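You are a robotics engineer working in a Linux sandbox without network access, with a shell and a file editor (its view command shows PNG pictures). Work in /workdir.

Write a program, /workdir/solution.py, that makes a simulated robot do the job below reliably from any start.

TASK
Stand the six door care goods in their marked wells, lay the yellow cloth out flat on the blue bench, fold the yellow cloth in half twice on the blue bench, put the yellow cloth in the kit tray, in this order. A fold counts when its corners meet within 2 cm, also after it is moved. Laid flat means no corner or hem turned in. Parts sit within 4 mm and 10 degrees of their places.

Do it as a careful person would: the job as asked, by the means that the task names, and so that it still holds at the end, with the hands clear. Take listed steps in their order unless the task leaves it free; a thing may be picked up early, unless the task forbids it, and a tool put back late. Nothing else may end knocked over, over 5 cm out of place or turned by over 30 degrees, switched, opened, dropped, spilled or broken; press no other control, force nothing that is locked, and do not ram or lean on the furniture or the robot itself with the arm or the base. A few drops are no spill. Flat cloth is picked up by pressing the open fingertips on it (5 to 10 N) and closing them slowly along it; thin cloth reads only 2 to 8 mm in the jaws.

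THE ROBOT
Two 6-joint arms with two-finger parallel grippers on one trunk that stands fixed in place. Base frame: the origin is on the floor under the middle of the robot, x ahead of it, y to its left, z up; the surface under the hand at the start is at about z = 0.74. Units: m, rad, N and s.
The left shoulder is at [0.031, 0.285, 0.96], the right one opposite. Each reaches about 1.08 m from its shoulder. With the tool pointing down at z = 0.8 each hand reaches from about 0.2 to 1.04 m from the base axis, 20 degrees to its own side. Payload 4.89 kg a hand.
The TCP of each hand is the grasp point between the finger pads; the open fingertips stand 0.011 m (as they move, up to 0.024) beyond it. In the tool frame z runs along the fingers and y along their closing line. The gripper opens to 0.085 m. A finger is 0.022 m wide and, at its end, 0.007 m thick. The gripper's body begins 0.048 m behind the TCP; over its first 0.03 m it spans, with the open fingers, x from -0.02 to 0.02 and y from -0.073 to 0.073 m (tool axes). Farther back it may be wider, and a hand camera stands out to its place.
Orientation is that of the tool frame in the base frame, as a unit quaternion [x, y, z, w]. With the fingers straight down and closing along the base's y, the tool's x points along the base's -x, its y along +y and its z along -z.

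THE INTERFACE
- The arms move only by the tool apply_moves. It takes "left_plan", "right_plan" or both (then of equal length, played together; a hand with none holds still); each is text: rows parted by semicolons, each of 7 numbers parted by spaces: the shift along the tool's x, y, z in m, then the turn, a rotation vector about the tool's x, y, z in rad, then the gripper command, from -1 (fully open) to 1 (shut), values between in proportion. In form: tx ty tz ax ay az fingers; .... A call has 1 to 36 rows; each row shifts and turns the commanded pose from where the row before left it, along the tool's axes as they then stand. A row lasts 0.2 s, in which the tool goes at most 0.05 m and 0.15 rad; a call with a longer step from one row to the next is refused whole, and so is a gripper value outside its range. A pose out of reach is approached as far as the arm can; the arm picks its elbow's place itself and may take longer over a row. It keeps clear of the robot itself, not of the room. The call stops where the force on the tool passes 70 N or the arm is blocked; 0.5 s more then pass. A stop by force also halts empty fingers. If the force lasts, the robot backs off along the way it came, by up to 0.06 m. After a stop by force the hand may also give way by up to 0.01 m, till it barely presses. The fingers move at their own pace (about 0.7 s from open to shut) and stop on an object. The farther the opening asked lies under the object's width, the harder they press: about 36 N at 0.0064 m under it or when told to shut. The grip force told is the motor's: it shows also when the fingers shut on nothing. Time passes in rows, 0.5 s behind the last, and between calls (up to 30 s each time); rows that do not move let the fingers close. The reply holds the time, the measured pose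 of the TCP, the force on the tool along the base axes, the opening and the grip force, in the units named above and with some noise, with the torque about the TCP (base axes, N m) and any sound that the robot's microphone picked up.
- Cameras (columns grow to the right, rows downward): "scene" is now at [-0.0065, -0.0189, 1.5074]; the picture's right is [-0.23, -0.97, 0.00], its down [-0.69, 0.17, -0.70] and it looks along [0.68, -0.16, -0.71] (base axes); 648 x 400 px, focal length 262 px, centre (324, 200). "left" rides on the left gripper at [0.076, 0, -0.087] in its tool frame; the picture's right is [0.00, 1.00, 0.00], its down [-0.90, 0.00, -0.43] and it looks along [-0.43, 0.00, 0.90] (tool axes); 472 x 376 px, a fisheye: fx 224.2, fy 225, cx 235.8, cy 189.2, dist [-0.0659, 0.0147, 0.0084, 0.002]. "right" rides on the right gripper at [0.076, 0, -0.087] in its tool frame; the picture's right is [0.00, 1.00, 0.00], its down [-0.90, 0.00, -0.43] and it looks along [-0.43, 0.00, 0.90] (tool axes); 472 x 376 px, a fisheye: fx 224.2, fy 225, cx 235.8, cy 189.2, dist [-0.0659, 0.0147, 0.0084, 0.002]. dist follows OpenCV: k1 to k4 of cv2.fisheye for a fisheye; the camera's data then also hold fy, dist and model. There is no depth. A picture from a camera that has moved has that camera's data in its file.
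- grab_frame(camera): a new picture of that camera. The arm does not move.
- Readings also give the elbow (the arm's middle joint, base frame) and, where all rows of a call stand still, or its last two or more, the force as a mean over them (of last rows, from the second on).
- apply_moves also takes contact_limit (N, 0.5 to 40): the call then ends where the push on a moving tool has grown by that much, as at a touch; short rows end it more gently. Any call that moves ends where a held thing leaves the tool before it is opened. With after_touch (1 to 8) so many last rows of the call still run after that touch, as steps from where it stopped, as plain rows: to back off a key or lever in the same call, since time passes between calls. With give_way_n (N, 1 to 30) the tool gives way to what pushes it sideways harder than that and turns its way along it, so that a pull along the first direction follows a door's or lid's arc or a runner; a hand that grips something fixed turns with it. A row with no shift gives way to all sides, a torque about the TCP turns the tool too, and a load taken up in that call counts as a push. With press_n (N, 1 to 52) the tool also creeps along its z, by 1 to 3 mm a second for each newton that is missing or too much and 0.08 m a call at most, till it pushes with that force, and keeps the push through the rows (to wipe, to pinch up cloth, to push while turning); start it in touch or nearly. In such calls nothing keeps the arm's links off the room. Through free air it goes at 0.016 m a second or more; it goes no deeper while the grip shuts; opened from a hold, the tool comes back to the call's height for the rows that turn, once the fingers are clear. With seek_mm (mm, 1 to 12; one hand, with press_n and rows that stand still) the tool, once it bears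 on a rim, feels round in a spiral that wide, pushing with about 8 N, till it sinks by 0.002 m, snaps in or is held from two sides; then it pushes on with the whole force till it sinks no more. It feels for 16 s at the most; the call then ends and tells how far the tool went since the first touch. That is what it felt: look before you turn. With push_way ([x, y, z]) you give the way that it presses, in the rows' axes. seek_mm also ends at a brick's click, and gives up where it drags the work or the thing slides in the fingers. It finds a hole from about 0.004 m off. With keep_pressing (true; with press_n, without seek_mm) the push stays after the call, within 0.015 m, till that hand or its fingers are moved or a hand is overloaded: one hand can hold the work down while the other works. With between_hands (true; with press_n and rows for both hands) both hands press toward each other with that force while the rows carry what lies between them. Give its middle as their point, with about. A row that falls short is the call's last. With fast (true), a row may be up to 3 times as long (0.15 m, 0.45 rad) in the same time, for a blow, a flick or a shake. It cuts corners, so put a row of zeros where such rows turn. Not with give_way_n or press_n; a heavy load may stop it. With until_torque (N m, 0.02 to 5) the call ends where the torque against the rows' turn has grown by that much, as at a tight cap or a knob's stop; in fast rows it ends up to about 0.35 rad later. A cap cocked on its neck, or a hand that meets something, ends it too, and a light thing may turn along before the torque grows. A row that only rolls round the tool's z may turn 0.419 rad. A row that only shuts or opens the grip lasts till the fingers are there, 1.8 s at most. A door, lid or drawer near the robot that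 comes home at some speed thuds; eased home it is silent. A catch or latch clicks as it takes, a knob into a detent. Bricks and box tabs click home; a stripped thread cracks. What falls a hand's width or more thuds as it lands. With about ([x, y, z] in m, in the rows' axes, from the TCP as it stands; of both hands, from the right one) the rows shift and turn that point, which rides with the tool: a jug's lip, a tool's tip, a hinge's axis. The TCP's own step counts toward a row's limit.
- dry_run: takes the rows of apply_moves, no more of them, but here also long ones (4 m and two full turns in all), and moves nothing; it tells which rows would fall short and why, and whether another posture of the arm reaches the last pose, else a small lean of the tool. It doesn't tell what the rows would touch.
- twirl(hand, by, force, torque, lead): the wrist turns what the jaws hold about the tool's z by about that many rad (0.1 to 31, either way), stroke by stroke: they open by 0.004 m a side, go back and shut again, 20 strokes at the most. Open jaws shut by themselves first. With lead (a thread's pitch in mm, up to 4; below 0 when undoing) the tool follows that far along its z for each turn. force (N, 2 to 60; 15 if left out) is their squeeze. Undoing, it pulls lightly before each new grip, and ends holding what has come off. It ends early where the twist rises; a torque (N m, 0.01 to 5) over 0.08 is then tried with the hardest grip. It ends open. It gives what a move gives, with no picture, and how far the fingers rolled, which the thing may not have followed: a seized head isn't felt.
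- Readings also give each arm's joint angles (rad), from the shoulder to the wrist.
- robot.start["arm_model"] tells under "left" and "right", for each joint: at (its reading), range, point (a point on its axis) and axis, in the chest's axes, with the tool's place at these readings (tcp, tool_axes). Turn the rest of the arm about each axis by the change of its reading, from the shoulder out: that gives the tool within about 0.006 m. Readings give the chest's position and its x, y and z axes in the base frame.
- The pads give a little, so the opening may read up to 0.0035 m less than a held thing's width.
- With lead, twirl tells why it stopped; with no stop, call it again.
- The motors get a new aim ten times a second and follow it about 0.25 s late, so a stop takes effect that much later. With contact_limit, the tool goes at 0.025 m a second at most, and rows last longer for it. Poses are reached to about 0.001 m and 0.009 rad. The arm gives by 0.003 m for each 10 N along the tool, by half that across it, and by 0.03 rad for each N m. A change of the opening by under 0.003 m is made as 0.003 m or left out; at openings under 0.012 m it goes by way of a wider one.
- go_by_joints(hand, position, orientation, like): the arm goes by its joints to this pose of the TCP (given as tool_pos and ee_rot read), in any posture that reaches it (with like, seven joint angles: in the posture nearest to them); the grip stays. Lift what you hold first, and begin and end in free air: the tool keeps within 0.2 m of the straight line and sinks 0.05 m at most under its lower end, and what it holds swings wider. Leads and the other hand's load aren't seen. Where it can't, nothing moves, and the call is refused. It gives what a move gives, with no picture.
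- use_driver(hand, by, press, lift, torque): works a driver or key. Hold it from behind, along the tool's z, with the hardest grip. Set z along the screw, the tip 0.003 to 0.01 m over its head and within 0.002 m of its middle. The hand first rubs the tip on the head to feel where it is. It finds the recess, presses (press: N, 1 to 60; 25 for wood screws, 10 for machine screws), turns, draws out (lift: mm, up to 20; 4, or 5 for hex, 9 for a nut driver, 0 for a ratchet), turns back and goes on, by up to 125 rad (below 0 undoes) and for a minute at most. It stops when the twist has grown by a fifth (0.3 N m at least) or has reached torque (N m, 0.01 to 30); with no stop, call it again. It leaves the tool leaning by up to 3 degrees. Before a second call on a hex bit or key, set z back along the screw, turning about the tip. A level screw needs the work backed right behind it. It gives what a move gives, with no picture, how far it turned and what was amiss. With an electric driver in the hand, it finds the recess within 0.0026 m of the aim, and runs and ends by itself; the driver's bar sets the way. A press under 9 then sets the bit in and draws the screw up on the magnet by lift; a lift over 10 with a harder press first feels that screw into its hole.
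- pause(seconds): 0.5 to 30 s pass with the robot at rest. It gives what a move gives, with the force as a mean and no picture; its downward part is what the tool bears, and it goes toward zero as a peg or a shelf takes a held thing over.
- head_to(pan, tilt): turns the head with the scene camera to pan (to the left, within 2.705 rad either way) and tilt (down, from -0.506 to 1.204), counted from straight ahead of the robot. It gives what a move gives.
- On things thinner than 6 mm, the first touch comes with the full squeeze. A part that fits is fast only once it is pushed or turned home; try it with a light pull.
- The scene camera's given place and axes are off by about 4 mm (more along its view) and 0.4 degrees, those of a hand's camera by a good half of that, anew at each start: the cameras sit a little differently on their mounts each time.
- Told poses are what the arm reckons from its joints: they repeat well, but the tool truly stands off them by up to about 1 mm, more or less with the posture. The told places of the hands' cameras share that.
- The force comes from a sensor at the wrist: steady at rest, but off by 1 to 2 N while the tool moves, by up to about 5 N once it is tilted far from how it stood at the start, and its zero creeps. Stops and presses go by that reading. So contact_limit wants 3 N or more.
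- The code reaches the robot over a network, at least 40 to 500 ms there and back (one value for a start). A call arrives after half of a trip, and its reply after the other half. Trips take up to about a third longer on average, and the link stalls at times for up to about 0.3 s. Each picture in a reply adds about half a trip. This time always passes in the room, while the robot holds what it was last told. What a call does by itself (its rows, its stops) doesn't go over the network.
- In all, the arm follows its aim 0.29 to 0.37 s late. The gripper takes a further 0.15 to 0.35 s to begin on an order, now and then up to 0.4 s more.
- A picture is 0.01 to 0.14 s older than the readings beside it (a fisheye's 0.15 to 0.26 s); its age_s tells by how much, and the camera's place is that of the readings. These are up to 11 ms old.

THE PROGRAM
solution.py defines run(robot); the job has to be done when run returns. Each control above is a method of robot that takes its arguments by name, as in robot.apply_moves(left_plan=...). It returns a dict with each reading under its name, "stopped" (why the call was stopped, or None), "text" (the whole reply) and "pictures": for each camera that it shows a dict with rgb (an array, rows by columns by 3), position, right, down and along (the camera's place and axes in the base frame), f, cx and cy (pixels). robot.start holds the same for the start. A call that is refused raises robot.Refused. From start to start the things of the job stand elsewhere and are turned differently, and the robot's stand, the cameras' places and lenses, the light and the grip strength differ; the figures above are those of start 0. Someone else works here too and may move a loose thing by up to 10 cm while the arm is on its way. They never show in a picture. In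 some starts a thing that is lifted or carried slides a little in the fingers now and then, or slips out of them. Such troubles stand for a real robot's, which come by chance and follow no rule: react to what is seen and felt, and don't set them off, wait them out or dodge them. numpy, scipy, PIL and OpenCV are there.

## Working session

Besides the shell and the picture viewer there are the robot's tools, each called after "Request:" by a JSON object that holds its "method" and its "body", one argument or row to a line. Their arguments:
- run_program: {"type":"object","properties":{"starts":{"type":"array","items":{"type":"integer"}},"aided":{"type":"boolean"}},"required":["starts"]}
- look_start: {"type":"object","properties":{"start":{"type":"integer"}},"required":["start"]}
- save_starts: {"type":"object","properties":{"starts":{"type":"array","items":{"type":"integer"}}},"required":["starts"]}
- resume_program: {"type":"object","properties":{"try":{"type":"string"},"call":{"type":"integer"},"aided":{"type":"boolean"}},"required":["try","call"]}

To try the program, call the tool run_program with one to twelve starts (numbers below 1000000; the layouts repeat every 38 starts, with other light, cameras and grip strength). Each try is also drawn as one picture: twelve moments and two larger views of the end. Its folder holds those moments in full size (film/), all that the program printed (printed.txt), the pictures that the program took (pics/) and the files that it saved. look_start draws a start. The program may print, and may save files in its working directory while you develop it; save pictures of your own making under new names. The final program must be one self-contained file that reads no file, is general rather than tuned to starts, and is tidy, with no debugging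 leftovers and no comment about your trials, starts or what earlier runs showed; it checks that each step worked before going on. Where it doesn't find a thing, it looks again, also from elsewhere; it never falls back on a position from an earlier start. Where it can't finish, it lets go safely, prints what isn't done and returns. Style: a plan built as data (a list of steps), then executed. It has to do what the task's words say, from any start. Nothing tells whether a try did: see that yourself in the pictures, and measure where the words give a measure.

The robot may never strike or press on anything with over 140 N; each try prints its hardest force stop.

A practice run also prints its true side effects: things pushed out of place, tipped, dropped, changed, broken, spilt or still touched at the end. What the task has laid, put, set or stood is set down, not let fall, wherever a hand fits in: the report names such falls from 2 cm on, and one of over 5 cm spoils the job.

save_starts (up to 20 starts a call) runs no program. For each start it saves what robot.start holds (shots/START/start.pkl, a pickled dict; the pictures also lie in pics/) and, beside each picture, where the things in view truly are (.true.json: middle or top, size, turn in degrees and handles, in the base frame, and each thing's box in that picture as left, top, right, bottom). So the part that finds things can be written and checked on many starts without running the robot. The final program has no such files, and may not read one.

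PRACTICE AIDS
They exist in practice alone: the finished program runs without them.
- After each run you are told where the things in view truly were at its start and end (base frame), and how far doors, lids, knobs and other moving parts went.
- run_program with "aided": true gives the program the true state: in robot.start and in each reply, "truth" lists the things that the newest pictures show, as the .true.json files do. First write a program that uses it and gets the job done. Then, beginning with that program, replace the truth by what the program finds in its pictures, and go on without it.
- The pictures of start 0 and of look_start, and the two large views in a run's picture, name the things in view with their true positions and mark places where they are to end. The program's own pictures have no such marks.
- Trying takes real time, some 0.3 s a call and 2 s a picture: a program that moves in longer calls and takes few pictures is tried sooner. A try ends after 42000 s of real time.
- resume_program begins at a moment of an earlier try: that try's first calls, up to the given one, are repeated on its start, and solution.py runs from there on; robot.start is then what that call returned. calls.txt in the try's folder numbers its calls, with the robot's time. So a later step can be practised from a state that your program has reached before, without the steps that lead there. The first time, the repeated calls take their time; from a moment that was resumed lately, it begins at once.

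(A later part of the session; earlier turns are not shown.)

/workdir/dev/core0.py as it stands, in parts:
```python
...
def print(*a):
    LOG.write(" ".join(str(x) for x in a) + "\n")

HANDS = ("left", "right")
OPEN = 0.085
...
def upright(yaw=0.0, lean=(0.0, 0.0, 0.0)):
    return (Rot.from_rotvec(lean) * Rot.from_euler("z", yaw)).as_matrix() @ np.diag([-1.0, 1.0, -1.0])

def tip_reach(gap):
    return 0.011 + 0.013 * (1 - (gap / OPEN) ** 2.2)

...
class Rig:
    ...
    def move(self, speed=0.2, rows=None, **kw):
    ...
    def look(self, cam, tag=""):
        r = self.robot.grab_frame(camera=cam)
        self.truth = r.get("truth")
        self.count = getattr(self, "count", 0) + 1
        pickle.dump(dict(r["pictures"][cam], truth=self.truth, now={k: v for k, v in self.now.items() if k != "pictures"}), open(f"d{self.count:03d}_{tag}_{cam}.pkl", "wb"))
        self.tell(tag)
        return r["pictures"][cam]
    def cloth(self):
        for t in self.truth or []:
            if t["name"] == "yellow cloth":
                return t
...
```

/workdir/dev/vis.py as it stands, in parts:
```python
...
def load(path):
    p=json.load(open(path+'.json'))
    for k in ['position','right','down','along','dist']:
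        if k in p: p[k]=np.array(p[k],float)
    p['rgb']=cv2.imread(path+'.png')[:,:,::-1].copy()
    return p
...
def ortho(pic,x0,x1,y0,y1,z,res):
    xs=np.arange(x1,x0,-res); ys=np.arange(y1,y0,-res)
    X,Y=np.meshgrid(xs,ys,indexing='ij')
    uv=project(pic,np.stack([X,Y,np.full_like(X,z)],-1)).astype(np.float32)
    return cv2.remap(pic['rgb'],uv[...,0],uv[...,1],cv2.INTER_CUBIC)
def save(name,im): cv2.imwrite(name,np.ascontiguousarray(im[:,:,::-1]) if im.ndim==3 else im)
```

```bash
cd /workdir; cat dev/core0.py; echo ------; cat dev/exp3.py; echo ------; cat dev/exp4.py; echo -----; cat dev/vis.py dev/strip.py dev/crop.py dev/mont.py
```

```text
import pickle, time
import cv2
import numpy as np
from scipy.spatial.transform import Rotation as Rot

LOG = open("log.txt", "w", buffering=1) if __name__ != "core0" else None
def print(*a):
    LOG.write(" ".join(str(x) for x in a) + "\n")

HANDS = ("left", "right")
OPEN = 0.085
Z = np.array([0.0, 0.0, 1.0])

def upright(yaw=0.0, lean=(0.0, 0.0, 0.0)):
    return (Rot.from_rotvec(lean) * Rot.from_euler("z", yaw)).as_matrix() @ np.diag([-1.0, 1.0, -1.0])

def tip_reach(gap):
    return 0.011 + 0.013 * (1 - (gap / OPEN) ** 2.2)

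def spare(h, p, R):
    """How much farther the arm could stretch in this pose (m)."""
    side = 1 if h == "left" else -1
    w = np.asarray(p, float) - 0.242 * R[:, 2] - [0.06, 0.42 * side, 0.96]
    a = np.arctan2(w[1], w[0]) + side * np.arcsin(min(1.0, 0.134 / np.hypot(w[0], w[1])))
    n = np.array([-np.sin(a), np.cos(a), 0.0])
    k = np.cross(R[:, 2], n)
    w = w - 0.1 * k / np.linalg.norm(k)
    return 0.8165 - np.linalg.norm(w - n * (w @ n))

class Rig:
    def __init__(self, robot):
        self.robot = robot
        self.now = robot.start
        self.aim = {h: self.pose(h) for h in HANDS}
        self.gap = {h: (OPEN if self.now[h + "_grip_width"] > 0.08 else 0.0 if self.now[h + "_grip_width"] < 0.01 else self.now[h + "_grip_width"]) for h in HANDS}
        self.truth = robot.start.get("truth")
    def pose(self, h):
        return np.array(self.now[h + "_tool_pos"], float), Rot.from_quat(self.now[h + "_ee_rot"]).as_matrix()
    def width(self, h):
        return self.now[h + "_grip_width"]
    def force(self, h):
        return np.array(self.now[h + "_force"])
    def play(self, tracks, **opt):
        n = len(next(iter(tracks.values())))
        for k in range(0, n, 36):
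            plans = {}
            for h, track in tracks.items():
                p0, R0 = self.aim[h]
                rows = []
                for p, R, gap in track[k:k + 36]:
                    row = [*(R0.T @ (p - p0)), *Rot.from_matrix(R0.T @ R).as_rotvec(), 1 - 2 * gap / OPEN]
                    rows.append(" ".join(f"{v:.6f}" for v in row))
                    p0, R0 = p, R
                    self.gap[h] = gap
                self.aim[h] = (p0, R0)
                plans[h + "_plan"] = ";".join(rows)
            t = time.time()
            self.now = self.robot.apply_moves(**plans, **opt)
            self.truth = self.now.get("truth")
            extra = {k: v for k, v in self.now.items() if not any(w in k for w in ("_tool_pos", "ee_rot", "_force", "torque", "width", "joint", "elbow", "chest", "head", "mean force", "truth", "pictures", "text")) and v is not None and k != 't'}
            for h in tracks:
                p, R = self.pose(h)
                print(f"  t={self.now['t']:.1f} {h[0]} {np.round(p,4)} err {np.round((p-self.aim[h][0])*1000,1)} {np.degrees(Rot.from_matrix(R@self.aim[h][1].T).magnitude()):.2f} w={self.width(h):.4f} F={self.force(h)} g={self.now[h+'_grasp_force']} {opt or ''} {str(extra)[:150] if extra else ''} ({time.time()-t:.0f}s)")
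            for h in tracks:
                p, R = self.pose(h)
                if self.now["stopped"] or "press_n" in opt or np.linalg.norm(p - self.aim[h][0]) > 0.0025 or Rot.from_matrix(R @ self.aim[h][1].T).magnitude() > 0.015:
                    self.aim[h] = (p, R)
            if self.now["stopped"]:
                return False
        return True
    def move(self, speed=0.2, rows=None, **kw):
        ways = {h: kw.pop(h) for h in HANDS if h in kw}
        ways = {h: w if isinstance(w, list) else [w] for h, w in ways.items()}
        last = {h: (*self.aim[h], self.gap[h]) for h in ways}
        tracks = {h: [] for h in ways}
        for leg in range(len(next(iter(ways.values())))):
            goal, n = {}, 1
            for h in ways:
                w = tuple(ways[h][leg]) + (None, None)
                p0, R0, g0 = last[h]
                goal[h] = (p0 if w[0] is None else np.array(w[0], float), R0 if w[1] is None else w[1], g0 if w[2] is None else w[2])
                turn = Rot.from_matrix(R0.T @ goal[h][1]).magnitude()
                n = max(n, int(np.ceil(np.linalg.norm(goal[h][0] - p0) / (0.2 * speed) - 1e-6)), int(np.ceil(turn / 0.14)))
            n = max(n, rows or 1)
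            for h in ways:
                (p0, R0, g0), (p1, R1, g1) = last[h], goal[h]
                rv = Rot.from_matrix(R0.T @ R1).as_rotvec()
                tracks[h] += [(p0 + (p1 - p0) * s, R0 @ Rot.from_rotvec(rv * s).as_matrix(), g0 + (g1 - g0) * s) for s in np.arange(1, n + 1) / n]
                last[h] = goal[h]
        return self.play(tracks, **kw)
    def look(self, cam, tag=""):
        r = self.robot.grab_frame(camera=cam)
        self.truth = r.get("truth")
        self.count = getattr(self, "count", 0) + 1
        pickle.dump(dict(r["pictures"][cam], truth=self.truth, now={k: v for k, v in self.now.items() if k != "pictures"}), open(f"d{self.count:03d}_{tag}_{cam}.pkl", "wb"))
        self.tell(tag)
        return r["pictures"][cam]
    def cloth(self):
        for t in self.truth or []:
            if t["name"] == "yellow cloth":
                return t
    def tell(self, what=""):
        c = self.cloth()
        print("CLOTH", what, c and (c["own_corners"], c["top_z"], c["lies_open"]))
------
SIDE = {"left": 1, "right": -1}
YC = -0.09

def pinch(rig, spots, gap, force=7, z=0.74):
    rig.move(**{h: [([*xy, z + 0.075], R, gap), ([*xy, z + tip_reach(gap) + 0.007],)] for h, (xy, R) in spots.items()})
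    rig.move(**{h: (None,) for h in spots}, rows=3, press_n=force)
    rig.move(**{h: (None, None, 0.0) for h in spots}, rows=4, press_n=force)

def survey(rig, tag):
    rig.move(left=([0.60, 0.22, 0.98], upright(), OPEN), right=([0.80, YC, 1.02], upright(), OPEN))
    rig.look("right", tag)
    return np.array(rig.cloth()["own_corners"])

def hang_lay(rig, yaw, first, release):
    def both(x, z, lean, w):
        return {h: ([x, YC + s * w, z], upright(yaw[h], (0, -lean, 0))) for h, s in SIDE.items()}
    w0 = min(0.125, max(0.085, (rig.aim["left"][0][1] - rig.aim["right"][0][1]) / 2 - 0.005))
    top = both(first, 1.09, 0.5, w0)
    rig.move(**{h: [(rig.aim[h][0] + [-0.01, 0, 0.04],), top[h]] for h in HANDS})
    rig.move(**both(first, 1.09, 0.5, 0.155), contact_limit=3)
    rig.look("scene", "taut")
    w = (rig.aim["left"][0][1] - rig.aim["right"][0][1] - 0.006) / 2
    print("half width", w, [rig.width(h) for h in HANDS])
    way = [both(0.96, 1.08, 0.7, w), both(0.93, 1.02, 0.55, w), both(0.85, 0.90, 0.25, w), both(0.76, 0.80, 0.0, w), both(0.65, 0.775, 0.0, w), both(0.62, 0.768, 0.0, w)]
    rig.move(**{h: [p[h] for p in way] for h in HANDS}, speed=0.2)
    if release == "press":
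        rig.move(left=(None,), right=(None,), rows=2, press_n=3)
        rig.move(left=(None, None, 0.03), right=(None, None, 0.03), rows=5, press_n=3)
        rig.move(**{h: (rig.aim[h][0] + 0.06 * Z,) for h in HANDS})
    else:
        rig.move(**{h: [(None, None, 0.03), (None,), (None,), (None,), (rig.aim[h][0] + 0.06 * Z,)] for h in HANDS})

def far_spots(K, v):
    mode, gap, a, b = v
    far = np.argsort(-K[:, 0])[:2]
    far = far[np.argsort(-K[far, 1])]
    spots, yaw = {}, {}
    for h, i in zip(HANDS, far):
        s = SIDE[h]
        yaw[h] = {"x": -s * np.pi / 2, "y": 0.0, "d": -s * np.pi / 4}[mode]
        xy = K[i, :2] - [a, s * b]
        R = upright(yaw[h])
        for lean in np.arange(0, 0.5, 0.05):
            axis = R[:, 1] * (1 if np.cross(R[:, 1], -Z)[:2] @ (xy - [0.06, 0.42 * s]) > 0 else -1)
            R1 = Rot.from_rotvec(axis * lean).as_matrix() @ R
            if spare(h, [*xy, 0.82], R1) > 0.004:
                break
        print("spot", h, xy, "lean", lean)
        spots[h] = (xy, R1)
    return spots, yaw, far

def run(robot):
    rig = Rig(robot)
    robot.head_to(pan=-0.1, tilt=0.65)
    k = KEYS.index(round(robot.start["left_tool_pos"][0] * 1e4))
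    v = [("x", 0.03, 0.008, 0.012), ("x", 0.03, 0.02, 0.012), ("x", 0.045, 0.012, 0.012), ("y", 0.03, 0.012, 0.008), ("d", 0.035, 0.012, 0.012), ("y", 0.025, 0.012, 0.018)][k % 6]
    late = k // 6
    print("VARIANT", k, v, late)
    R = upright(np.pi / 2)
    rig.move(right=[([0.6635, -0.33, 0.85], R, 0.03), ([0.6635, -0.33, 0.777],), (None, None, 0.0), (None,), (None,), (None,)])
    rig.move(right=([0.6635, -0.43, 0.777],), speed=0.06)
    rig.move(right=[(None, None, 0.03), (None,), (None,), (None,), ([0.6635, -0.43, 0.86],)])
    K = survey(rig, "heap")
    mid = np.array(rig.cloth()["centre"])
    def spot(i):
        d = (mid - K[i])[:2]
        return K[i][:2] + 0.018 * d / np.linalg.norm(d)
    rig.move(right=([0.72, -0.2, 0.92], upright(np.pi / 2, (0.35, 0, 0))), left=([0.72, 0.08, 0.92], upright(-np.pi / 2, (-0.35, 0, 0))))
    pinch(rig, {"left": (spot(0), rig.aim["left"][1]), "right": (spot(1), rig.aim["right"][1])}, 0.035)
    rig.move(**{h: (rig.aim[h][0] + [0, 0.03 * s, 0.08],) for h, s in SIDE.items()})
    hang_lay(rig, {"left": -np.pi / 2, "right": np.pi / 2}, 0.80, "plain")
    K = survey(rig, "one")
    spots, yaw, far = far_spots(K, v)
    rig.move(**{h: ([0.8, xy[1], 0.9], R) for h, (xy, R) in spots.items()})
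    pinch(rig, spots, v[1])
    rig.look("right", "pinched")
    hang_lay(rig, yaw, 0.88, ["plain", "press"][late])
    K = survey(rig, "two")
    near = np.argsort(K[:, 0])[:2]; near = near[np.argsort(-K[near, 1])]
    rig.move(**{h: [([*(K[i, :2] + [0.02, -0.02 * SIDE[h]]), 0.82], upright(), 0.0), ([*(K[i, :2] + [0.02, -0.02 * SIDE[h]]), 0.770],)] for h, i in zip(HANDS, near)})
    rig.move(left=(None,), right=(None,), rows=3, press_n=3)
    rig.move(**{h: (rig.aim[h][0] + [-0.01, 0.02 * s, 0],) for h, s in SIDE.items()}, speed=0.04, press_n=3)
    rig.move(**{h: (rig.aim[h][0] + 0.06 * Z,) for h in HANDS})
    K = survey(rig, "smooth")
    spots, yaw, far = far_spots(K, v)
    near = np.argsort(K[:, 0])[:2]; near = near[np.argsort(-K[near, 1])]
    rig.move(**{h: ([0.8, xy[1], 0.9], R) for h, (xy, R) in spots.items()})
    pinch(rig, spots, v[1])
    rig.look("right", "pinched")
    lean = [0.0, 0.7][late]
    ways = {}
    for h, i in zip(HANDS, near):
        a = rig.aim[h][0].copy(); b = np.array([K[i, 0] + v[2], a[1], 0.0]); b[2] = 0.748 + 0.024 * np.cos(lean) + 0.008 * np.sin(lean)
        b[0] -= 0.024 * np.sin(lean) * 0.5
        ways[h] = [(a + (b - a) * s + Z * 0.11 * np.sin(np.pi * s) ** 0.8, upright(yaw[h], (0, -max(0.25 * np.sin(np.pi * s) ** 0.3, lean * s), 0))) for s in (0.05, 0.15, 0.3, 0.5, 0.7, 0.85, 0.95, 1.0)]
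    rig.move(**{h: w[:4] for h, w in ways.items()}, speed=0.12)
    rig.look("scene", "top"); rig.look("right", "top")
    rig.move(**{h: w[4:] for h, w in ways.items()}, speed=0.12)
    rig.look("right", "landed")
    rig.move(**{h: [(None, None, 0.02), (None,), (None,), (None,), (rig.aim[h][0] - 0.06 * rig.aim[h][1][:, 2],)] for h in HANDS}, speed=0.1)
    survey(rig, "folded")
------
SIDE = {"left": 1, "right": -1}
YC = -0.09

def pinch(rig, spots, gap, force=7, z=0.74, rows=4):
    rig.move(**{h: [([*xy, z + 0.075], R, gap), ([*xy, z + tip_reach(gap) + 0.010],)] for h, (xy, R) in spots.items()})
    rig.move(**{h: (None,) for h in spots}, rows=4, press_n=force)
    rig.move(**{h: (None, None, 0.0) for h in spots}, rows=rows, press_n=force)

def survey(rig, tag):
    rig.move(left=([0.60, 0.22, 0.98], upright(), OPEN), right=([0.80, YC, 1.02], upright(), OPEN))
    rig.look("right", tag)
    return np.array(rig.cloth()["own_corners"])

def run(robot):
    rig = Rig(robot)
-----
import numpy as np, cv2, json
def load(path):
    p=json.load(open(path+'.json'))
    for k in ['position','right','down','along','dist']:
        if k in p: p[k]=np.array(p[k],float)
    p['rgb']=cv2.imread(path+'.png')[:,:,::-1].copy()
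    return p
def project(pic,P):
    d=np.asarray(P,float)-pic['position']
    x,y,z=d@pic['right'],d@pic['down'],d@pic['along']
    if 'dist' in pic:
        r=np.hypot(x,y)+1e-12; th=np.arctan2(r,z); k=pic['dist']; t2=th*th
        s=th*(1+t2*(k[0]+t2*(k[1]+t2*(k[2]+t2*k[3]))))/r
        return np.stack([pic['cx']+pic['f']*x*s,pic['cy']+pic['fy']*y*s],-1)
    return np.stack([pic['cx']+pic['f']*x/z,pic['cy']+pic['f']*y/z],-1)
def ortho(pic,x0,x1,y0,y1,z,res):
    xs=np.arange(x1,x0,-res); ys=np.arange(y1,y0,-res)
    X,Y=np.meshgrid(xs,ys,indexing='ij')
    uv=project(pic,np.stack([X,Y,np.full_like(X,z)],-1)).astype(np.float32)
    return cv2.remap(pic['rgb'],uv[...,0],uv[...,1],cv2.INTER_CUBIC)
def save(name,im): cv2.imwrite(name,np.ascontiguousarray(im[:,:,::-1]) if im.ndim==3 else im)
import sys,glob,pickle; sys.path.insert(0,'/workdir/dev')
from vis import *
# strip.py run starts tags scale
run=sys.argv[1]; starts=sys.argv[2].split(','); tags=sys.argv[3].split(','); res=float(sys.argv[4]); per=int(sys.argv[5]) if len(sys.argv)>5 else 1
rows=[]
for s in starts:
    row=[]
    for tag in tags:
        fs=sorted(glob.glob(f'/workdir/runs/{run}_start{s}/d*_{tag}_*.pkl'))
        n=len(np.arange(0.98,0.56,-res)); im=np.zeros((n,len(np.arange(0.13,-0.29,-res)),3),np.uint8)
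        if fs:
            p=pickle.load(open(fs[-1],'rb')); im=ortho(p,0.56,0.98,-0.29,0.13,0.742,res)
            for t in p['truth'] or []:
                if t['name']=='yellow cloth':
                    for i,c in enumerate(t['own_corners']): cv2.circle(im,(int((0.13-c[1])/res),int((0.98-c[0])/res)),2,[(255,0,0),(0,160,0),(0,0,255),(0,0,0)][i],-1)
                    cv2.putText(im,f"{s} {tag} {t['lies_open']}",(2,12),0,0.45,(255,255,255),1)
        row.append(im)
    rows.append(np.hstack(row))
while len(rows)%per: rows.append(rows[0]*0)
save('/workdir/pics/m.png',np.vstack([np.hstack(rows[i:i+per]) for i in range(0,len(rows),per)]))
import sys,glob,pickle; sys.path.insert(0,'/workdir/dev')
from vis import *
import os
cols=int(sys.argv[1]); sc=float(sys.argv[2]); x0,x1,y0,y1=map(int,sys.argv[3].split(','))
ims=[]
for pat in sys.argv[4:]:
  for f in sorted(glob.glob('/workdir/runs/'+pat)):
    p=pickle.load(open(f,'rb')); im=cv2.resize(p['rgb'][y0:y1,x0:x1],None,fx=sc,fy=sc,interpolation=cv2.INTER_CUBIC)
    im=(255*(im/255.)**0.75).astype(np.uint8)
    cv2.putText(im,f.split('/')[-2].split('start')[-1]+' '+os.path.basename(f)[1:-4],(3,14),0,0.5,(255,0,0),1); ims.append(im)
while len(ims)%cols: ims.append(ims[0]*0)
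save('/workdir/pics/m.png',np.vstack([np.hstack(ims[i:i+cols]) for i in range(0,len(ims),cols)]))
import sys,glob,cv2,numpy as np,os
# usage: mont.py rundir[,rundir] cols scale [first last] [cam]
dirs=sys.argv[1].split(','); cols=int(sys.argv[2]); sc=float(sys.argv[3])
a=int(sys.argv[4]) if len(sys.argv)>4 else 1; b=int(sys.argv[5]) if len(sys.argv)>5 else 10**6
cam=sys.argv[6] if len(sys.argv)>6 else ''
ims=[]
for d in dirs:
  d=glob.glob(f'/workdir/runs/{d}*')[0]
  for f in sorted(glob.glob(d+'/pics/*.png'),key=lambda f:int(os.path.basename(f).split('_')[0])):
    n=int(os.path.basename(f).split('_')[0])
    if a<=n<=b and cam in os.path.basename(f):
        im=cv2.imread(f)
        if im.shape[1]>500: im=im[12:388,88:560]
        im=cv2.resize(im,(int(472*sc),int(376*sc)),interpolation=cv2.INTER_AREA if sc<1 else cv2.INTER_CUBIC)
        cv2.putText(im,os.path.basename(f)[:-4],(3,14),0,0.5,(0,255,0),1); ims.append(im)
while len(ims)%cols: ims.append(ims[0]*0)
cv2.imwrite('/workdir/pics/m.png',np.vstack([np.hstack(ims[i:i+cols]) for i in range(0,len(ims),cols)]))
print(len(ims))
```

```bash
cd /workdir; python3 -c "
import json
t=json.load(open('shots/5/pics/000_scene.true.json'))
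print(json.dumps(t)[:3000])
"; ls shots/5 shots/5/pics; tail -22 runs/006_start5/calls.txt | cut -c1-150; python3 dev/strip.py 006 5 heap,one,two,smooth,folded 0.0014 1
```

```text
{"time_s": 0.0, "things": [{"name": "white wax stick", "centre": [0.793, 0.209, 0.767], "size": [0.018, 0.018, 0.055], "yaw": -104.0, "tilt": 0, "foot_top_z": [0.74, 0.795], "box": [234, 224, 241, 238]}, {"name": "beige wax stick", "centre": [0.789, 0.348, 0.767], "size": [0.018, 0.018, 0.055], "yaw": -106.0, "tilt": 0, "foot_top_z": [0.74, 0.795], "box": [192, 228, 201, 242]}, {"name": "red wax stick", "centre": [0.678, 0.265, 0.767], "size": [0.018, 0.018, 0.055], "yaw": 48.0, "tilt": 0, "foot_top_z": [0.74, 0.795], "box": [211, 250, 220, 265]}, {"name": "brown wax stick", "centre": [0.823, 0.45, 0.767], "size": [0.018, 0.018, 0.055], "yaw": -98.0, "tilt": 0, "foot_top_z": [0.74, 0.795], "box": [164, 223, 174, 238]}, {"name": "door oil bottle", "centre": [0.838, 0.254, 0.78], "size": [0.03, 0.03, 0.081], "yaw": 2.0, "tilt": 0, "foot_top_z": [0.74, 0.821], "box": [220, 211, 232, 231]}, {"name": "green wax tin", "centre": [0.717, 0.356, 0.757], "size": [0.04, 0.04, 0.035], "yaw": -126.0, "tilt": 0, "foot_top_z": [0.74, 0.775], "box": [182, 245, 197, 261]}, {"name": "yellow cloth", "centre": [0.799, -0.073, 0.757], "corners": [[0.706, -0.121, 0.749], [0.927, -0.089, 0.749], [0.825, 0.031, 0.749], [0.694, -0.036, 0.754]], "top_z": 0.793, "own_corners": [[0.697, -0.037, 0.741], [0.706, -0.121, 0.749], [0.876, -0.061, 0.741], [0.825, 0.031, 0.741]], "lies_open": 0.3, "box": [288, 204, 335, 251]}, {"name": "blue bench", "top": [0.84, -0.08, 0.74], "size": [1.18, 0.48], "yaw": -90.0}, {"name": "kit tray", "top": [0.762, -0.33, 0.746], "size": [0.212, 0.19], "yaw": -90.0}, {"name": "kit tray", "centre":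 [0.795, -0.33, 0.755], "size": [0.226, 0.27, 0.03], "yaw": -90.0, "tilt": 0, "foot_top_z": [0.74, 0.77], "box": [349, 195, 430, 254]}]}
shots/5:
pics
start.pkl

shots/5/pics:
000_left.json
000_left.png
000_left.true.json
000_right.json
000_right.png
000_right.true.json
000_scene.json
000_scene.png
000_scene.true.json
28 81.7 s apply_moves
29 85.1 s apply_moves
30 85.2 s grab_frame
31 88.1 s apply_moves
32 89.5 s apply_moves
33 90.8 s apply_moves
34 92.0 s apply_moves
35 95.2 s apply_moves
36 95.3 s grab_frame
37 99.4 s apply_moves
38 102.0 s apply_moves
39 103.4 s apply_moves
40 111.1 s apply_moves
41 111.3 s grab_frame
42 114.3 s apply_moves
43 114.5 s grab_frame
44 114.7 s grab_frame
45 117.6 s apply_moves
46 117.7 s grab_frame
47 120.4 s apply_moves
48 124.4 s apply_moves
49 124.5 s grab_frame
```

View /workdir/pics/m.png

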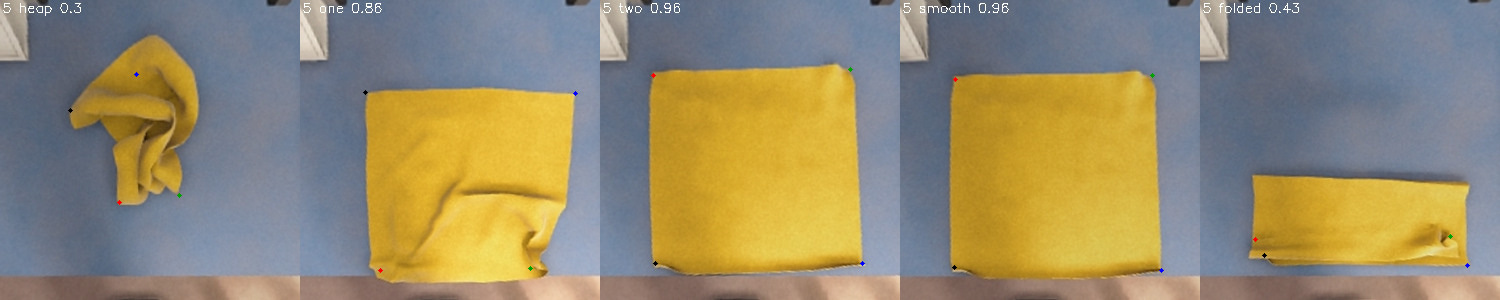

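View /workdir/start0/pics/000_scene.png

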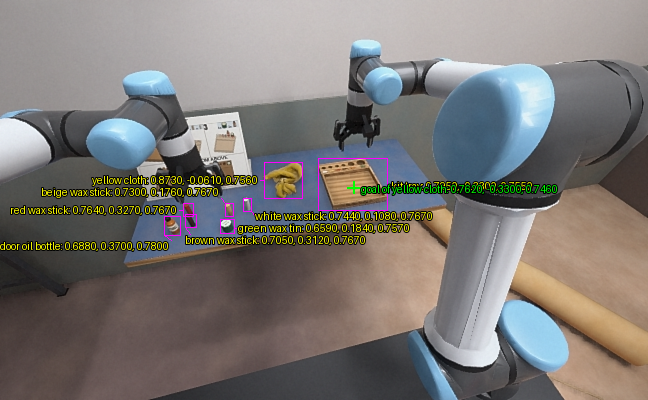

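```bash
cd /workdir; cat > dev/exp4.py <<'EOF'
SIDE = {"left": 1, "right": -1}
YC = -0.09

def pinch(rig, spots, gap, force=7, z=0.74, rows=4):
    rig.move(**{h: [([*xy, z + 0.075], R, gap), ([*xy, z + tip_reach(gap) + 0.008],)] for h, (xy, R) in spots.items()})
    rig.move(**{h: (None,) for h in spots}, rows=4, press_n=force)
    rig.move(**{h: (None, None, 0.0) for h in spots}, rows=rows, press_n=force)

def survey(rig, tag):
    rig.move(left=([0.60, 0.22, 0.98], upright(), OPEN), right=([0.76, YC, 0.98], upright(), OPEN))
    rig.look("right", tag)
    return np.array(rig.cloth()["own_corners"])

def run(robot):
    rig = Rig(robot)
    yaw = {"left": -np.pi / 2, "right": np.pi / 2}
    xm = 0.731
    ys = {"left": 0.054 - 0.022, "right": -0.23 + 0.022}
    rig.move(**{h: ([xm, ys[h], 0.9], upright(yaw[h]), 0.06) for h in HANDS})
    pinch(rig, {h: ([xm, ys[h]], upright(yaw[h])) for h in HANDS}, 0.06)
    rig.look("right", "pinched")
    def both(x, z, lean):
        return {h: ([x, ys[h], z], upright(yaw[h], (0, -lean, 0))) for h in HANDS}
    rig.move(**both(xm, 0.84, 0), speed=0.15)
    rig.look("right", "half")
    rig.move(**both(xm + 0.04, 0.93, 0), speed=0.15)
    rig.look("right", "hang"); rig.look("scene", "hang")
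    way = [both(0.76, 0.90, 0.1), both(0.70, 0.82, 0.4), both(0.64, 0.775, 0.7), both(0.62, 0.765, 0.7)]
    rig.move(**{h: [p[h] for p in way] for h in HANDS}, speed=0.12)
    rig.look("right", "landed")
    rig.move(**{h: [(None, None, 0.02), (None,), (None,), (None,), (rig.aim[h][0] - 0.05 * rig.aim[h][1][:, 2],)] for h in HANDS}, speed=0.1)
    survey(rig, "folded")
EOF
cat dev/core0.py dev/exp4.py > solution.py
```

```text
(no output)
```

Request:
{"method": "resume_program", "body": {
  "try": "006_start5",
  "call": 36,
  "aided": true
}}

```text
start 5: the program ran to its end; ended at 122 s after 15 calls; force stops 0; side effects: none; picture: runs/007_start5/film.png
truly, at the start (base frame, m): white wax stick middle [0.793, 0.209, 0.767], turned -104.0 degrees; beige wax stick middle [0.789, 0.348, 0.767], turned -106.0 degrees; red wax stick middle [0.678, 0.265, 0.767], turned 48.0 degrees; brown wax stick middle [0.823, 0.45, 0.767], turned -98.0 degrees; door oil bottle middle [0.838, 0.254, 0.78], turned 2.0 degrees; green wax tin middle [0.717, 0.356, 0.757], turned -126.0 degrees; yellow cloth middle [0.799, -0.073, 0.757], its own corners [[0.697, -0.037, 0.741], [0.706, -0.121, 0.749], [0.876, -0.061, 0.741], [0.825, 0.031, 0.741]], 30% lying open; blue bench top [0.84, -0.08, 0.74], turned -90.0 degrees; kit tray top [0.762, -0.33, 0.746], turned -90.0 degrees; kit tray middle [0.795, -0.33, 0.755], turned -90.0 degrees
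truly, at the end (base frame, m): white wax stick middle [0.793, 0.209, 0.767], turned -104.0 degrees; beige wax stick middle [0.789, 0.348, 0.767], turned -106.0 degrees; red wax stick middle [0.678, 0.265, 0.767], turned 48.0 degrees; brown wax stick middle [0.823, 0.45, 0.767], turned -98.0 degrees; door oil bottle middle [0.838, 0.254, 0.78], turned 2.0 degrees; green wax tin middle [0.717, 0.356, 0.757], turned -126.0 degrees; yellow cloth middle [0.68, -0.087, 0.743], its own corners [[0.746, 0.053, 0.753], [0.751, -0.218, 0.741], [0.707, -0.241, 0.741], [0.722, 0.049, 0.741]], 50% lying open; blue bench top [0.84, -0.08, 0.74], turned -90.0 degrees; kit tray top [0.762, -0.427, 0.746], turned -89.0 degrees; kit tray middle [0.795, -0.426, 0.755], turned -89.0 degrees; care kit leaflet middle [0.986, 0.307, 0.873], turned -88.0 degrees
```

```bash
cd /workdir; cut -c1-220 runs/007_start5/log.txt; python3 dev/crop.py 3 1.0 0,472,0,376 '007_start5/d*_right.pkl'
```

```text
  t=99.4 l [0.7315 0.034  0.901 ] err [0.5 2.  1. ] 0.41 w=0.0601 F=[ 0.2  0.  -0.2] g=0.1   (5s)
  t=99.4 r [ 0.7302 -0.2067  0.8995] err [-0.8  1.3 -0.5] 0.49 w=0.0601 F=[-0.1  0.1  0.1] g=0.1   (5s)
  t=101.2 l [0.732  0.0344 0.7672] err [1.  2.4 1.2] 0.41 w=0.0601 F=[ 0.3 -0.2 -0.3] g=0.1   (3s)
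  t=101.2 r [ 0.7304 -0.2065  0.7657] err [-0.6  1.5 -0.3] 0.49 w=0.0601 F=[-0.4 -0.6  0.6] g=0.0   (3s)
  t=102.8 l [0.732  0.0342 0.7595] err [ 0.  -0.2 -7.7] 0.26 w=0.0605 F=[-1.   0.5  7.5] g=2.1 {'press_n': 7}  (11s)
  t=102.8 r [ 0.7304 -0.2063  0.7597] err [-0.6  1.7 -6.3] 0.41 w=0.0605 F=[-1.8 -0.6  8.4] g=2.7 {'press_n': 7}  (11s)
  t=107.3 l [0.7323 0.034  0.7646] err [ 0.3 -0.2  5.1] 0.30 w=0.0015 F=[-2.   0.7  6.7] g=39.5 {'press_n': 7}  (39s)
  t=107.3 r [ 0.731  -0.2058  0.7651] err [0.6 0.5 5.4] 0.24 w=0.0019 F=[-1.1  1.7  7.8] g=39.9 {'press_n': 7}  (39s)
CLOTH pinched ([[0.839, 0.056, 0.754], [0.849, -0.224, 0.741], [0.63, -0.236, 0.755], [0.635, 0.054, 0.755]], 0.77, 0.78)
  t=109.0 l [0.7304 0.032  0.8354] err [-0.6  0.  -4.6] 0.16 w=0.0015 F=[ 0.7 -0.3 -0.7] g=39.0   (13s)
  t=109.0 r [ 0.7304 -0.2081  0.8358] err [-0.6 -0.1 -4.2] 0.16 w=0.0019 F=[-0.5  0.2 -0.6] g=39.5   (13s)
CLOTH half ([[0.792, 0.054, 0.752], [0.817, -0.216, 0.741], [0.656, -0.241, 0.745], [0.664, 0.05, 0.756]], 0.84, 0.51)
  t=111.6 l [0.771  0.0313 0.9303] err [ 0.  -0.7  0.3] 0.11 w=0.0015 F=[ 0.  -0.3 -0.3] g=40.1   (29s)
  t=111.6 r [ 0.771  -0.2075  0.9311] err [0.  0.5 1.1] 0.16 w=0.0019 F=[-0.7 -0.2 -0.4] g=39.9   (29s)
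CLOTH hang ([[0.791, 0.049, 0.801], [0.777, -0.208, 0.79], [0.762, -0.243, 0.811], [0.755, 0.048, 0.804]], 0.935, 0.12)
CLOTH hang ([[0.788, 0.05, 0.8], [0.771, -0.207, 0.79], [0.761, -0.243, 0.811], [0.751, 0.048, 0.805]], 0.935, 0.12)
  t=115.2 l [0.6204 0.0319 0.765 ] err [ 0.4 -0.1  0. ] 0.59 w=0.0015 F=[-0.7 -0.2  0.1] g=40.5   (32s)
  t=115.2 r [ 0.6195 -0.209   0.766 ] err [-0.5 -1.   1. ] 0.30 w=0.0019 F=[-1.7 -2.4 -0.4] g=39.6   (32s)
CLOTH landed ([[0.745, 0.053, 0.752], [0.749, -0.219, 0.741], [0.704, -0.244, 0.741], [0.722, 0.049, 0.741]], 0.769, 0.47)
  t=118.2 l [0.5875 0.0326 0.8026] err [-0.3  0.6 -0.6] 0.50 w=0.0195 F=[-0.4  0.3  0. ] g=0.0   (14s)
  t=118.2 r [ 0.5876 -0.2083  0.8043] err [-0.2 -0.3  1.1] 0.30 w=0.0201 F=[-1.1 -2.6 -0.9] g=0.1   (14s)
  t=121.6 l [0.6008 0.2193 0.9811] err [ 0.8 -0.7  1.1] 0.53 w=0.0853 F=[ 0.2 -0.5 -0.7] g=0.0   (4s)
  t=121.6 r [ 0.7591 -0.0893  0.9808] err [-0.9  0.7  0.8] 0.53 w=0.0853 F=[-0.4 -0.3 -0.1] g=0.0   (4s)
CLOTH folded ([[0.746, 0.053, 0.753], [0.751, -0.218, 0.741], [0.707, -0.241, 0.741], [0.722, 0.049, 0.741]], 0.763, 0.5)
```

View /workdir/pics/m.png

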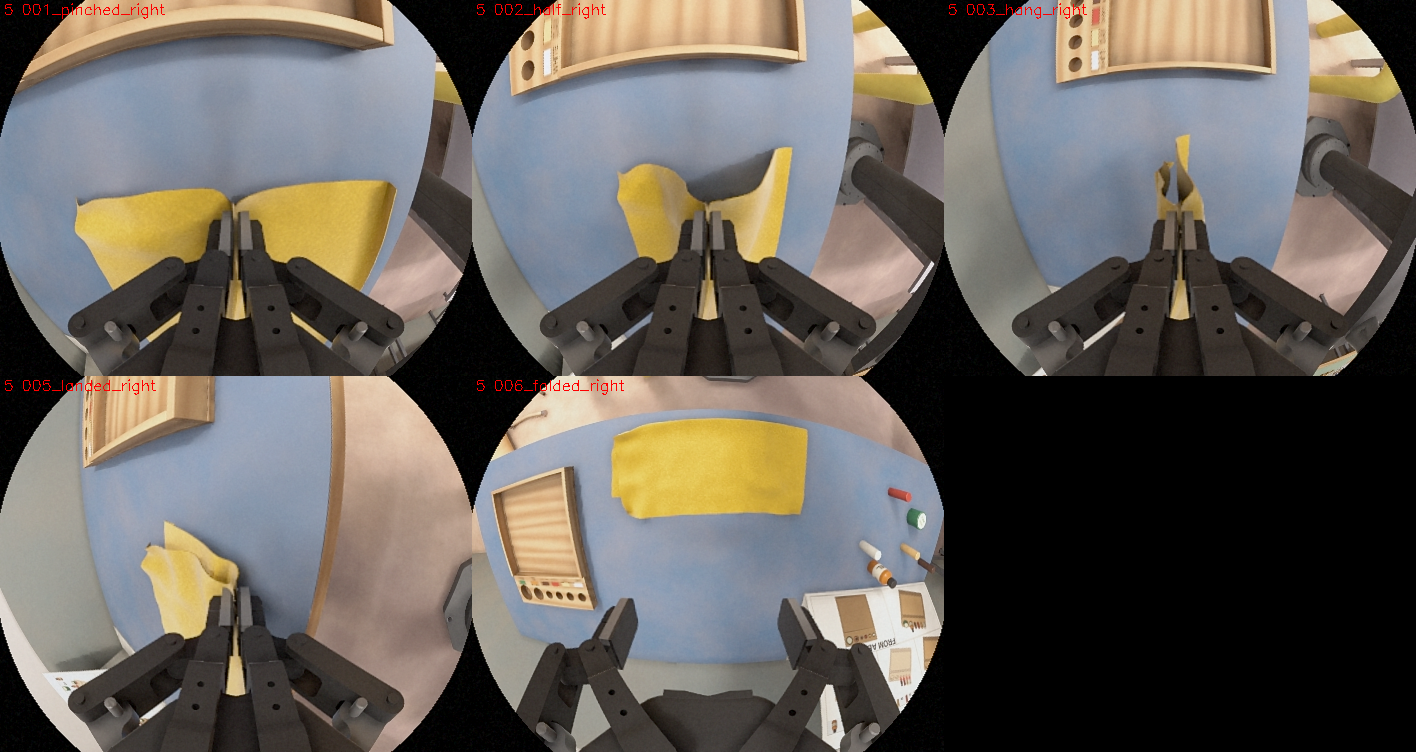

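```bash
cd /workdir
cat > dev/exp5.py <<'EOF'
SIDE = {"left": 1, "right": -1}
YC = -0.09

def pinch(rig, spots, gap, force=7, z=0.74, rows=4):
    rig.move(**{h: [([*xy, z + 0.06], R, gap), ([*xy, z + tip_reach(gap) + 0.007],)] for h, (xy, R) in spots.items()})
    rig.move(**{h: (None,) for h in spots}, rows=3, press_n=force)
    rig.move(**{h: (None, None, 0.0) for h in spots}, rows=rows, press_n=force)

def survey(rig, tag):
    rig.move(left=([0.60, 0.22, 0.98], upright(), OPEN), right=([0.80, YC, 1.02], upright(), OPEN))
    rig.look("right", tag)
    return np.array(rig.cloth()["own_corners"])

def run(robot):
    rig = Rig(robot)
    yaw = {"left": -np.pi / 2, "right": np.pi / 2}
    ys = {"left": 0.054 - 0.02, "right": -0.233 + 0.02}
    def both(x, z, lean=0.0, gap=None, dy=0.0):
        return {h: ([x, ys[h] + SIDE[h] * dy, z], upright(yaw[h], (0, -lean, 0)), gap) for h in HANDS}
    def go(*way, **opt):
        return rig.move(**{h: [p[h] for p in way] for h in HANDS}, **opt)
    go(both(0.635, 0.84, 0, 0.0), both(0.635, 0.7685))
    go(both(0.585, 0.7685), speed=0.08)
    go(both(0.585, 0.84))
    survey(rig, "swept")
    ys = {"left": 0.053 - 0.02, "right": -0.223 + 0.02}
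    go(both(0.84, 0.90, 0, 0.05))
    pinch(rig, {h: ([0.84, ys[h]], upright(yaw[h])) for h in HANDS}, 0.05)
    rig.look("right", "pinched")
    go(both(0.82, 0.86, 0.1), both(0.68, 1.04, 0.0))
    go(both(0.68, 1.04, 0.0, dy=0.02), contact_limit=3)
    for h in HANDS:
        ys[h] = rig.aim[h][0][1] - SIDE[h] * 0.003
    rig.look("right", "hang")
    go(both(0.58, 1.03), both(0.60, 0.95), both(0.70, 0.83), both(0.80, 0.785), both(0.84, 0.775), both(0.84, 0.768), speed=0.18)
    rig.look("right", "landed")
    rig.move(left=(None,), right=(None,), rows=3, press_n=5)
    rig.move(left=(None, None, 0.07), right=(None, None, 0.07), rows=8, press_n=5)
    rig.look("right", "spread")
    go(both(0.84, 0.84))
    survey(rig, "laid")
EOF
cat dev/core0.py dev/exp5.py > solution.py
```

```text
(no output)
```

Request:
{"method": "resume_program", "body": {
  "try": "006_start5",
  "call": 36,
  "aided": true
}}

```text
start 5: the program ran to its end; ended at 139 s after 21 calls; force stops 0; side effects: none; picture: runs/008_start5/film.png
truly, at the start (base frame, m): white wax stick middle [0.793, 0.209, 0.767], turned -104.0 degrees; beige wax stick middle [0.789, 0.348, 0.767], turned -106.0 degrees; red wax stick middle [0.678, 0.265, 0.767], turned 48.0 degrees; brown wax stick middle [0.823, 0.45, 0.767], turned -98.0 degrees; door oil bottle middle [0.838, 0.254, 0.78], turned 2.0 degrees; green wax tin middle [0.717, 0.356, 0.757], turned -126.0 degrees; yellow cloth middle [0.799, -0.073, 0.757], its own corners [[0.697, -0.037, 0.741], [0.706, -0.121, 0.749], [0.876, -0.061, 0.741], [0.825, 0.031, 0.741]], 30% lying open; blue bench top [0.84, -0.08, 0.74], turned -90.0 degrees; kit tray top [0.762, -0.33, 0.746], turned -90.0 degrees; kit tray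 middle [0.795, -0.33, 0.755], turned -90.0 degrees
truly, at the end (base frame, m): white wax stick middle [0.793, 0.209, 0.767], turned -104.0 degrees; beige wax stick middle [0.789, 0.348, 0.767], turned -106.0 degrees; red wax stick middle [0.678, 0.265, 0.767], turned 48.0 degrees; brown wax stick middle [0.823, 0.45, 0.767], turned -98.0 degrees; door oil bottle middle [0.838, 0.254, 0.78], turned 2.0 degrees; green wax tin middle [0.717, 0.356, 0.757], turned -126.0 degrees; yellow cloth middle [0.745, -0.088, 0.742], its own corners [[0.872, 0.059, 0.751], [0.883, -0.229, 0.741], [0.604, -0.239, 0.75], [0.614, 0.053, 0.755]], 95% lying open; blue bench top [0.84, -0.08, 0.74], turned -90.0 degrees; kit tray top [0.762, -0.427, 0.746], turned -89.0 degrees; care kit leaflet middle [0.986, 0.307, 0.873], turned -88.0 degrees; kit tray middle [0.795, -0.426, 0.755], turned -89.0 degrees
```

```bash
cd /workdir; d=$(ls -d runs/* | tail -1); cut -c1-170 $d/log.txt | grep -v ' l \[' ; python3 dev/crop.py 3 1.0 0,472,0,376 "$(basename $d)/d*_right.pkl"
```

```text
  t=99.8 r [ 0.6345 -0.2111  0.768 ] err [-0.5  1.9 -0.5] 0.48 w=0.0000 F=[-0.1 -0.2  0. ] g=32.0   (14s)
  t=101.4 r [ 0.5843 -0.2108  0.7682] err [-0.7  2.2 -0.3] 0.48 w=0.0000 F=[-0.1 -0.1  0.3] g=31.9   (8s)
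  t=102.5 r [ 0.584  -0.2111  0.8396] err [-1.   1.9 -0.4] 0.48 w=0.0000 F=[-0.4  0.   0. ] g=32.0   (7s)
  t=106.0 r [ 0.8002 -0.0892  1.0198] err [ 0.2  0.8 -0.2] 0.34 w=0.0853 F=[-0.8 -0.4  0.1] g=0.0   (5s)
CLOTH swept ([[0.869, 0.053, 0.753], [0.874, -0.223, 0.741], [0.592, -0.236, 0.753], [0.596, 0.055, 0.755]], 0.755, 0.97)
  t=109.7 r [ 0.8398 -0.203   0.8989] err [-0.2  0.  -1.1] 0.58 w=0.0505 F=[-0.4  0.   0.4] g=0.1   (5s)
  t=111.2 r [ 0.8398 -0.2015  0.7667] err [-0.2  1.5 -0.3] 0.32 w=0.0505 F=[-0.1 -0.1  0.5] g=0.0   (4s)
  t=112.6 r [ 0.8403 -0.2016  0.7618] err [ 0.3  1.4 -5.2] 0.26 w=0.0505 F=[-1.9 -0.4  7.6] g=1.3 {'press_n': 7}  (8s)
  t=121.0 r [ 0.8404 -0.2016  0.7651] err [0.1 0.  3.3] 0.44 w=0.0025 F=[-0.3 -0.2  8.6] g=5.8 {'press_n': 7}  (78s)
CLOTH pinched ([[0.853, 0.056, 0.741], [0.847, -0.226, 0.746], [0.61, -0.236, 0.753], [0.619, 0.054, 0.755]], 0.764, 0.87)
  t=124.0 r [ 0.6795 -0.2043  1.0358] err [-0.5 -1.3 -4.2] 0.27 w=0.0025 F=[-0.3  0.3 -0.2] g=5.4   (27s)
  t=125.3 r [ 0.6794 -0.2078  1.0356] err [-0.6 15.2 -4.4] 0.18 w=0.0025 F=[-0.4  0.  -0.1] g=5.9 {'contact_limit': 3} {'stopped': "stopped in row 1 (right hand): the for
CLOTH hang ([[0.693, 0.058, 1.014], [0.687, -0.231, 1.015], [0.666, -0.24, 0.786], [0.641, 0.044, 0.79]], 1.033, 0.12)
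  t=129.9 r [ 0.8404 -0.2031  0.7694] err [0.4 1.7 1.4] 0.18 w=0.0025 F=[-1.1  0.4  2.7] g=5.9   (48s)
CLOTH landed ([[0.852, 0.054, 0.746], [0.848, -0.227, 0.747], [0.606, -0.239, 0.75], [0.613, 0.054, 0.755]], 0.767, 0.83)
  t=131.5 r [ 0.8403 -0.203   0.7685] err [0.3 1.8 0.5] 0.27 w=0.0025 F=[-0.6  0.4  3.2] g=6.3 {'press_n': 5}  (12s)
  t=134.3 r [ 0.8399 -0.2036  0.7583] err [ -0.4  -0.6 -10.2] 0.11 w=0.0701 F=[-0.2  0.1  0.2] g=0.1 {'press_n': 5}  (18s)
CLOTH spread ([[0.862, 0.054, 0.751], [0.885, -0.226, 0.741], [0.604, -0.239, 0.75], [0.614, 0.053, 0.755]], 0.765, 0.88)
  t=135.9 r [ 0.8398 -0.2043  0.8399] err [-0.2  0.5 -0.1] 0.14 w=0.0701 F=[-0.2  0.2 -0.2] g=0.0   (7s)
  t=139.1 r [ 0.8    -0.0897  1.0193] err [ 0.   0.3 -0.7] 0.34 w=0.0843 F=[-0.1 -0.4 -0.5] g=0.0   (5s)
CLOTH laid ([[0.872, 0.059, 0.751], [0.883, -0.229, 0.741], [0.604, -0.239, 0.75], [0.614, 0.053, 0.755]], 0.755, 0.95)
```

View /workdir/pics/m.png

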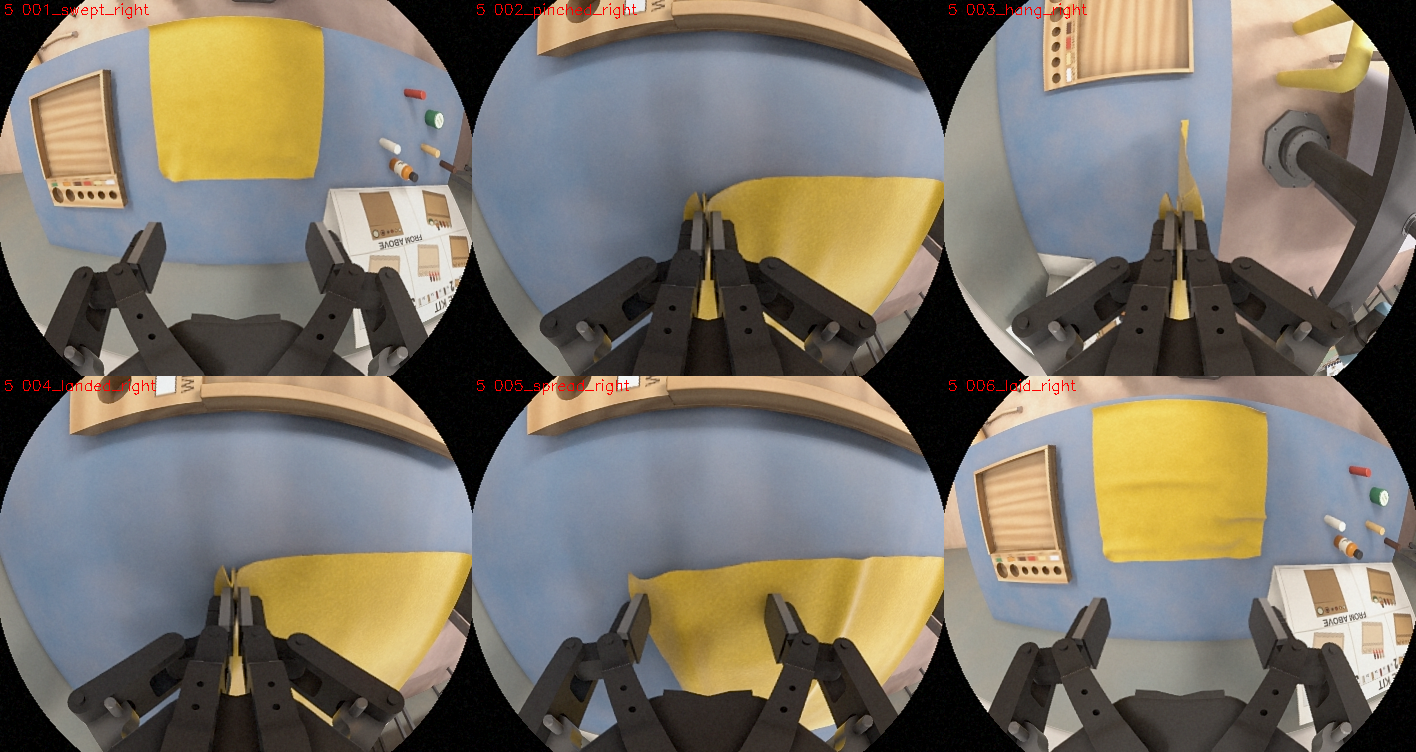

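```bash
cd /workdir; python3 - <<'EOF'
import sys,glob,pickle; sys.path.insert(0,'dev')
from vis import *
ims=[]
for f in [sorted(glob.glob('runs/006_start5/d*smooth*'))[0],'runs/008_start5/d001_swept_right.pkl','runs/008_start5/d006_laid_right.pkl']:
    p=pickle.load(open(f,'rb')); im=ortho(p,0.57,0.91,-0.26,0.08,0.742,0.0007)
    for t in p['truth']:
        if t['name']=='yellow cloth':
            for c in t['own_corners']:
                o=p['position']; c=np.array(c); q=o+(c-o)*(0.742-o[2])/(c[2]-o[2])
                cv2.circle(im,(int((0.08-q[1])/0.0007),int((0.91-q[0])/0.0007)),2,(255,0,0),-1)
    ims.append(im)
save('pics/m.png',np.hstack(ims))
EOF
grep ' l \[' runs/008_start5/log.txt | cut -c1-130 | sed -n 8,16p
```

```text
  t=121.0 l [0.8408 0.0343 0.7647] err [ 0.2 -0.5  3.1] 0.36 w=0.0025 F=[ 1.3 -0.2  5.9] g=4.8 {'press_n': 7}  (78s)
  t=124.0 l [0.6811 0.0336 1.0367] err [ 1.1  0.6 -3.3] 0.51 w=0.0025 F=[ 0.2 -1.3 -0.3] g=4.3   (27s)
  t=125.3 l [0.6811 0.0363 1.0369] err [  1.1 -16.7  -3.1] 0.16 w=0.0025 F=[ 0.  -0.3  0. ] g=4.7 {'contact_limit': 3} {'stopped':
  t=129.9 l [0.8395 0.033  0.7683] err [-0.5 -0.3  0.3] 0.16 w=0.0025 F=[-0.1 -0.5  0.1] g=4.5   (48s)
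  t=131.5 l [0.8394 0.0326 0.7648] err [-0.6 -0.7 -3.2] 0.20 w=0.0025 F=[-1.4  0.2  4.6] g=4.1 {'press_n': 5}  (12s)
  t=134.3 l [0.8389 0.0322 0.7569] err [-0.5 -0.4 -7.9] 0.26 w=0.0701 F=[ 0.  -0.5  0.4] g=0.3 {'press_n': 5}  (18s)
  t=135.9 l [0.8401 0.0343 0.8401] err [0.1 1.  0.1] 0.23 w=0.0701 F=[ 0.3  0.  -0.6] g=0.1   (7s)
  t=139.1 l [0.6009 0.2224 0.9808] err [0.9 2.4 0.8] 0.23 w=0.0840 F=[ 0.3 -0.2  0.1] g=0.0   (5s)
```

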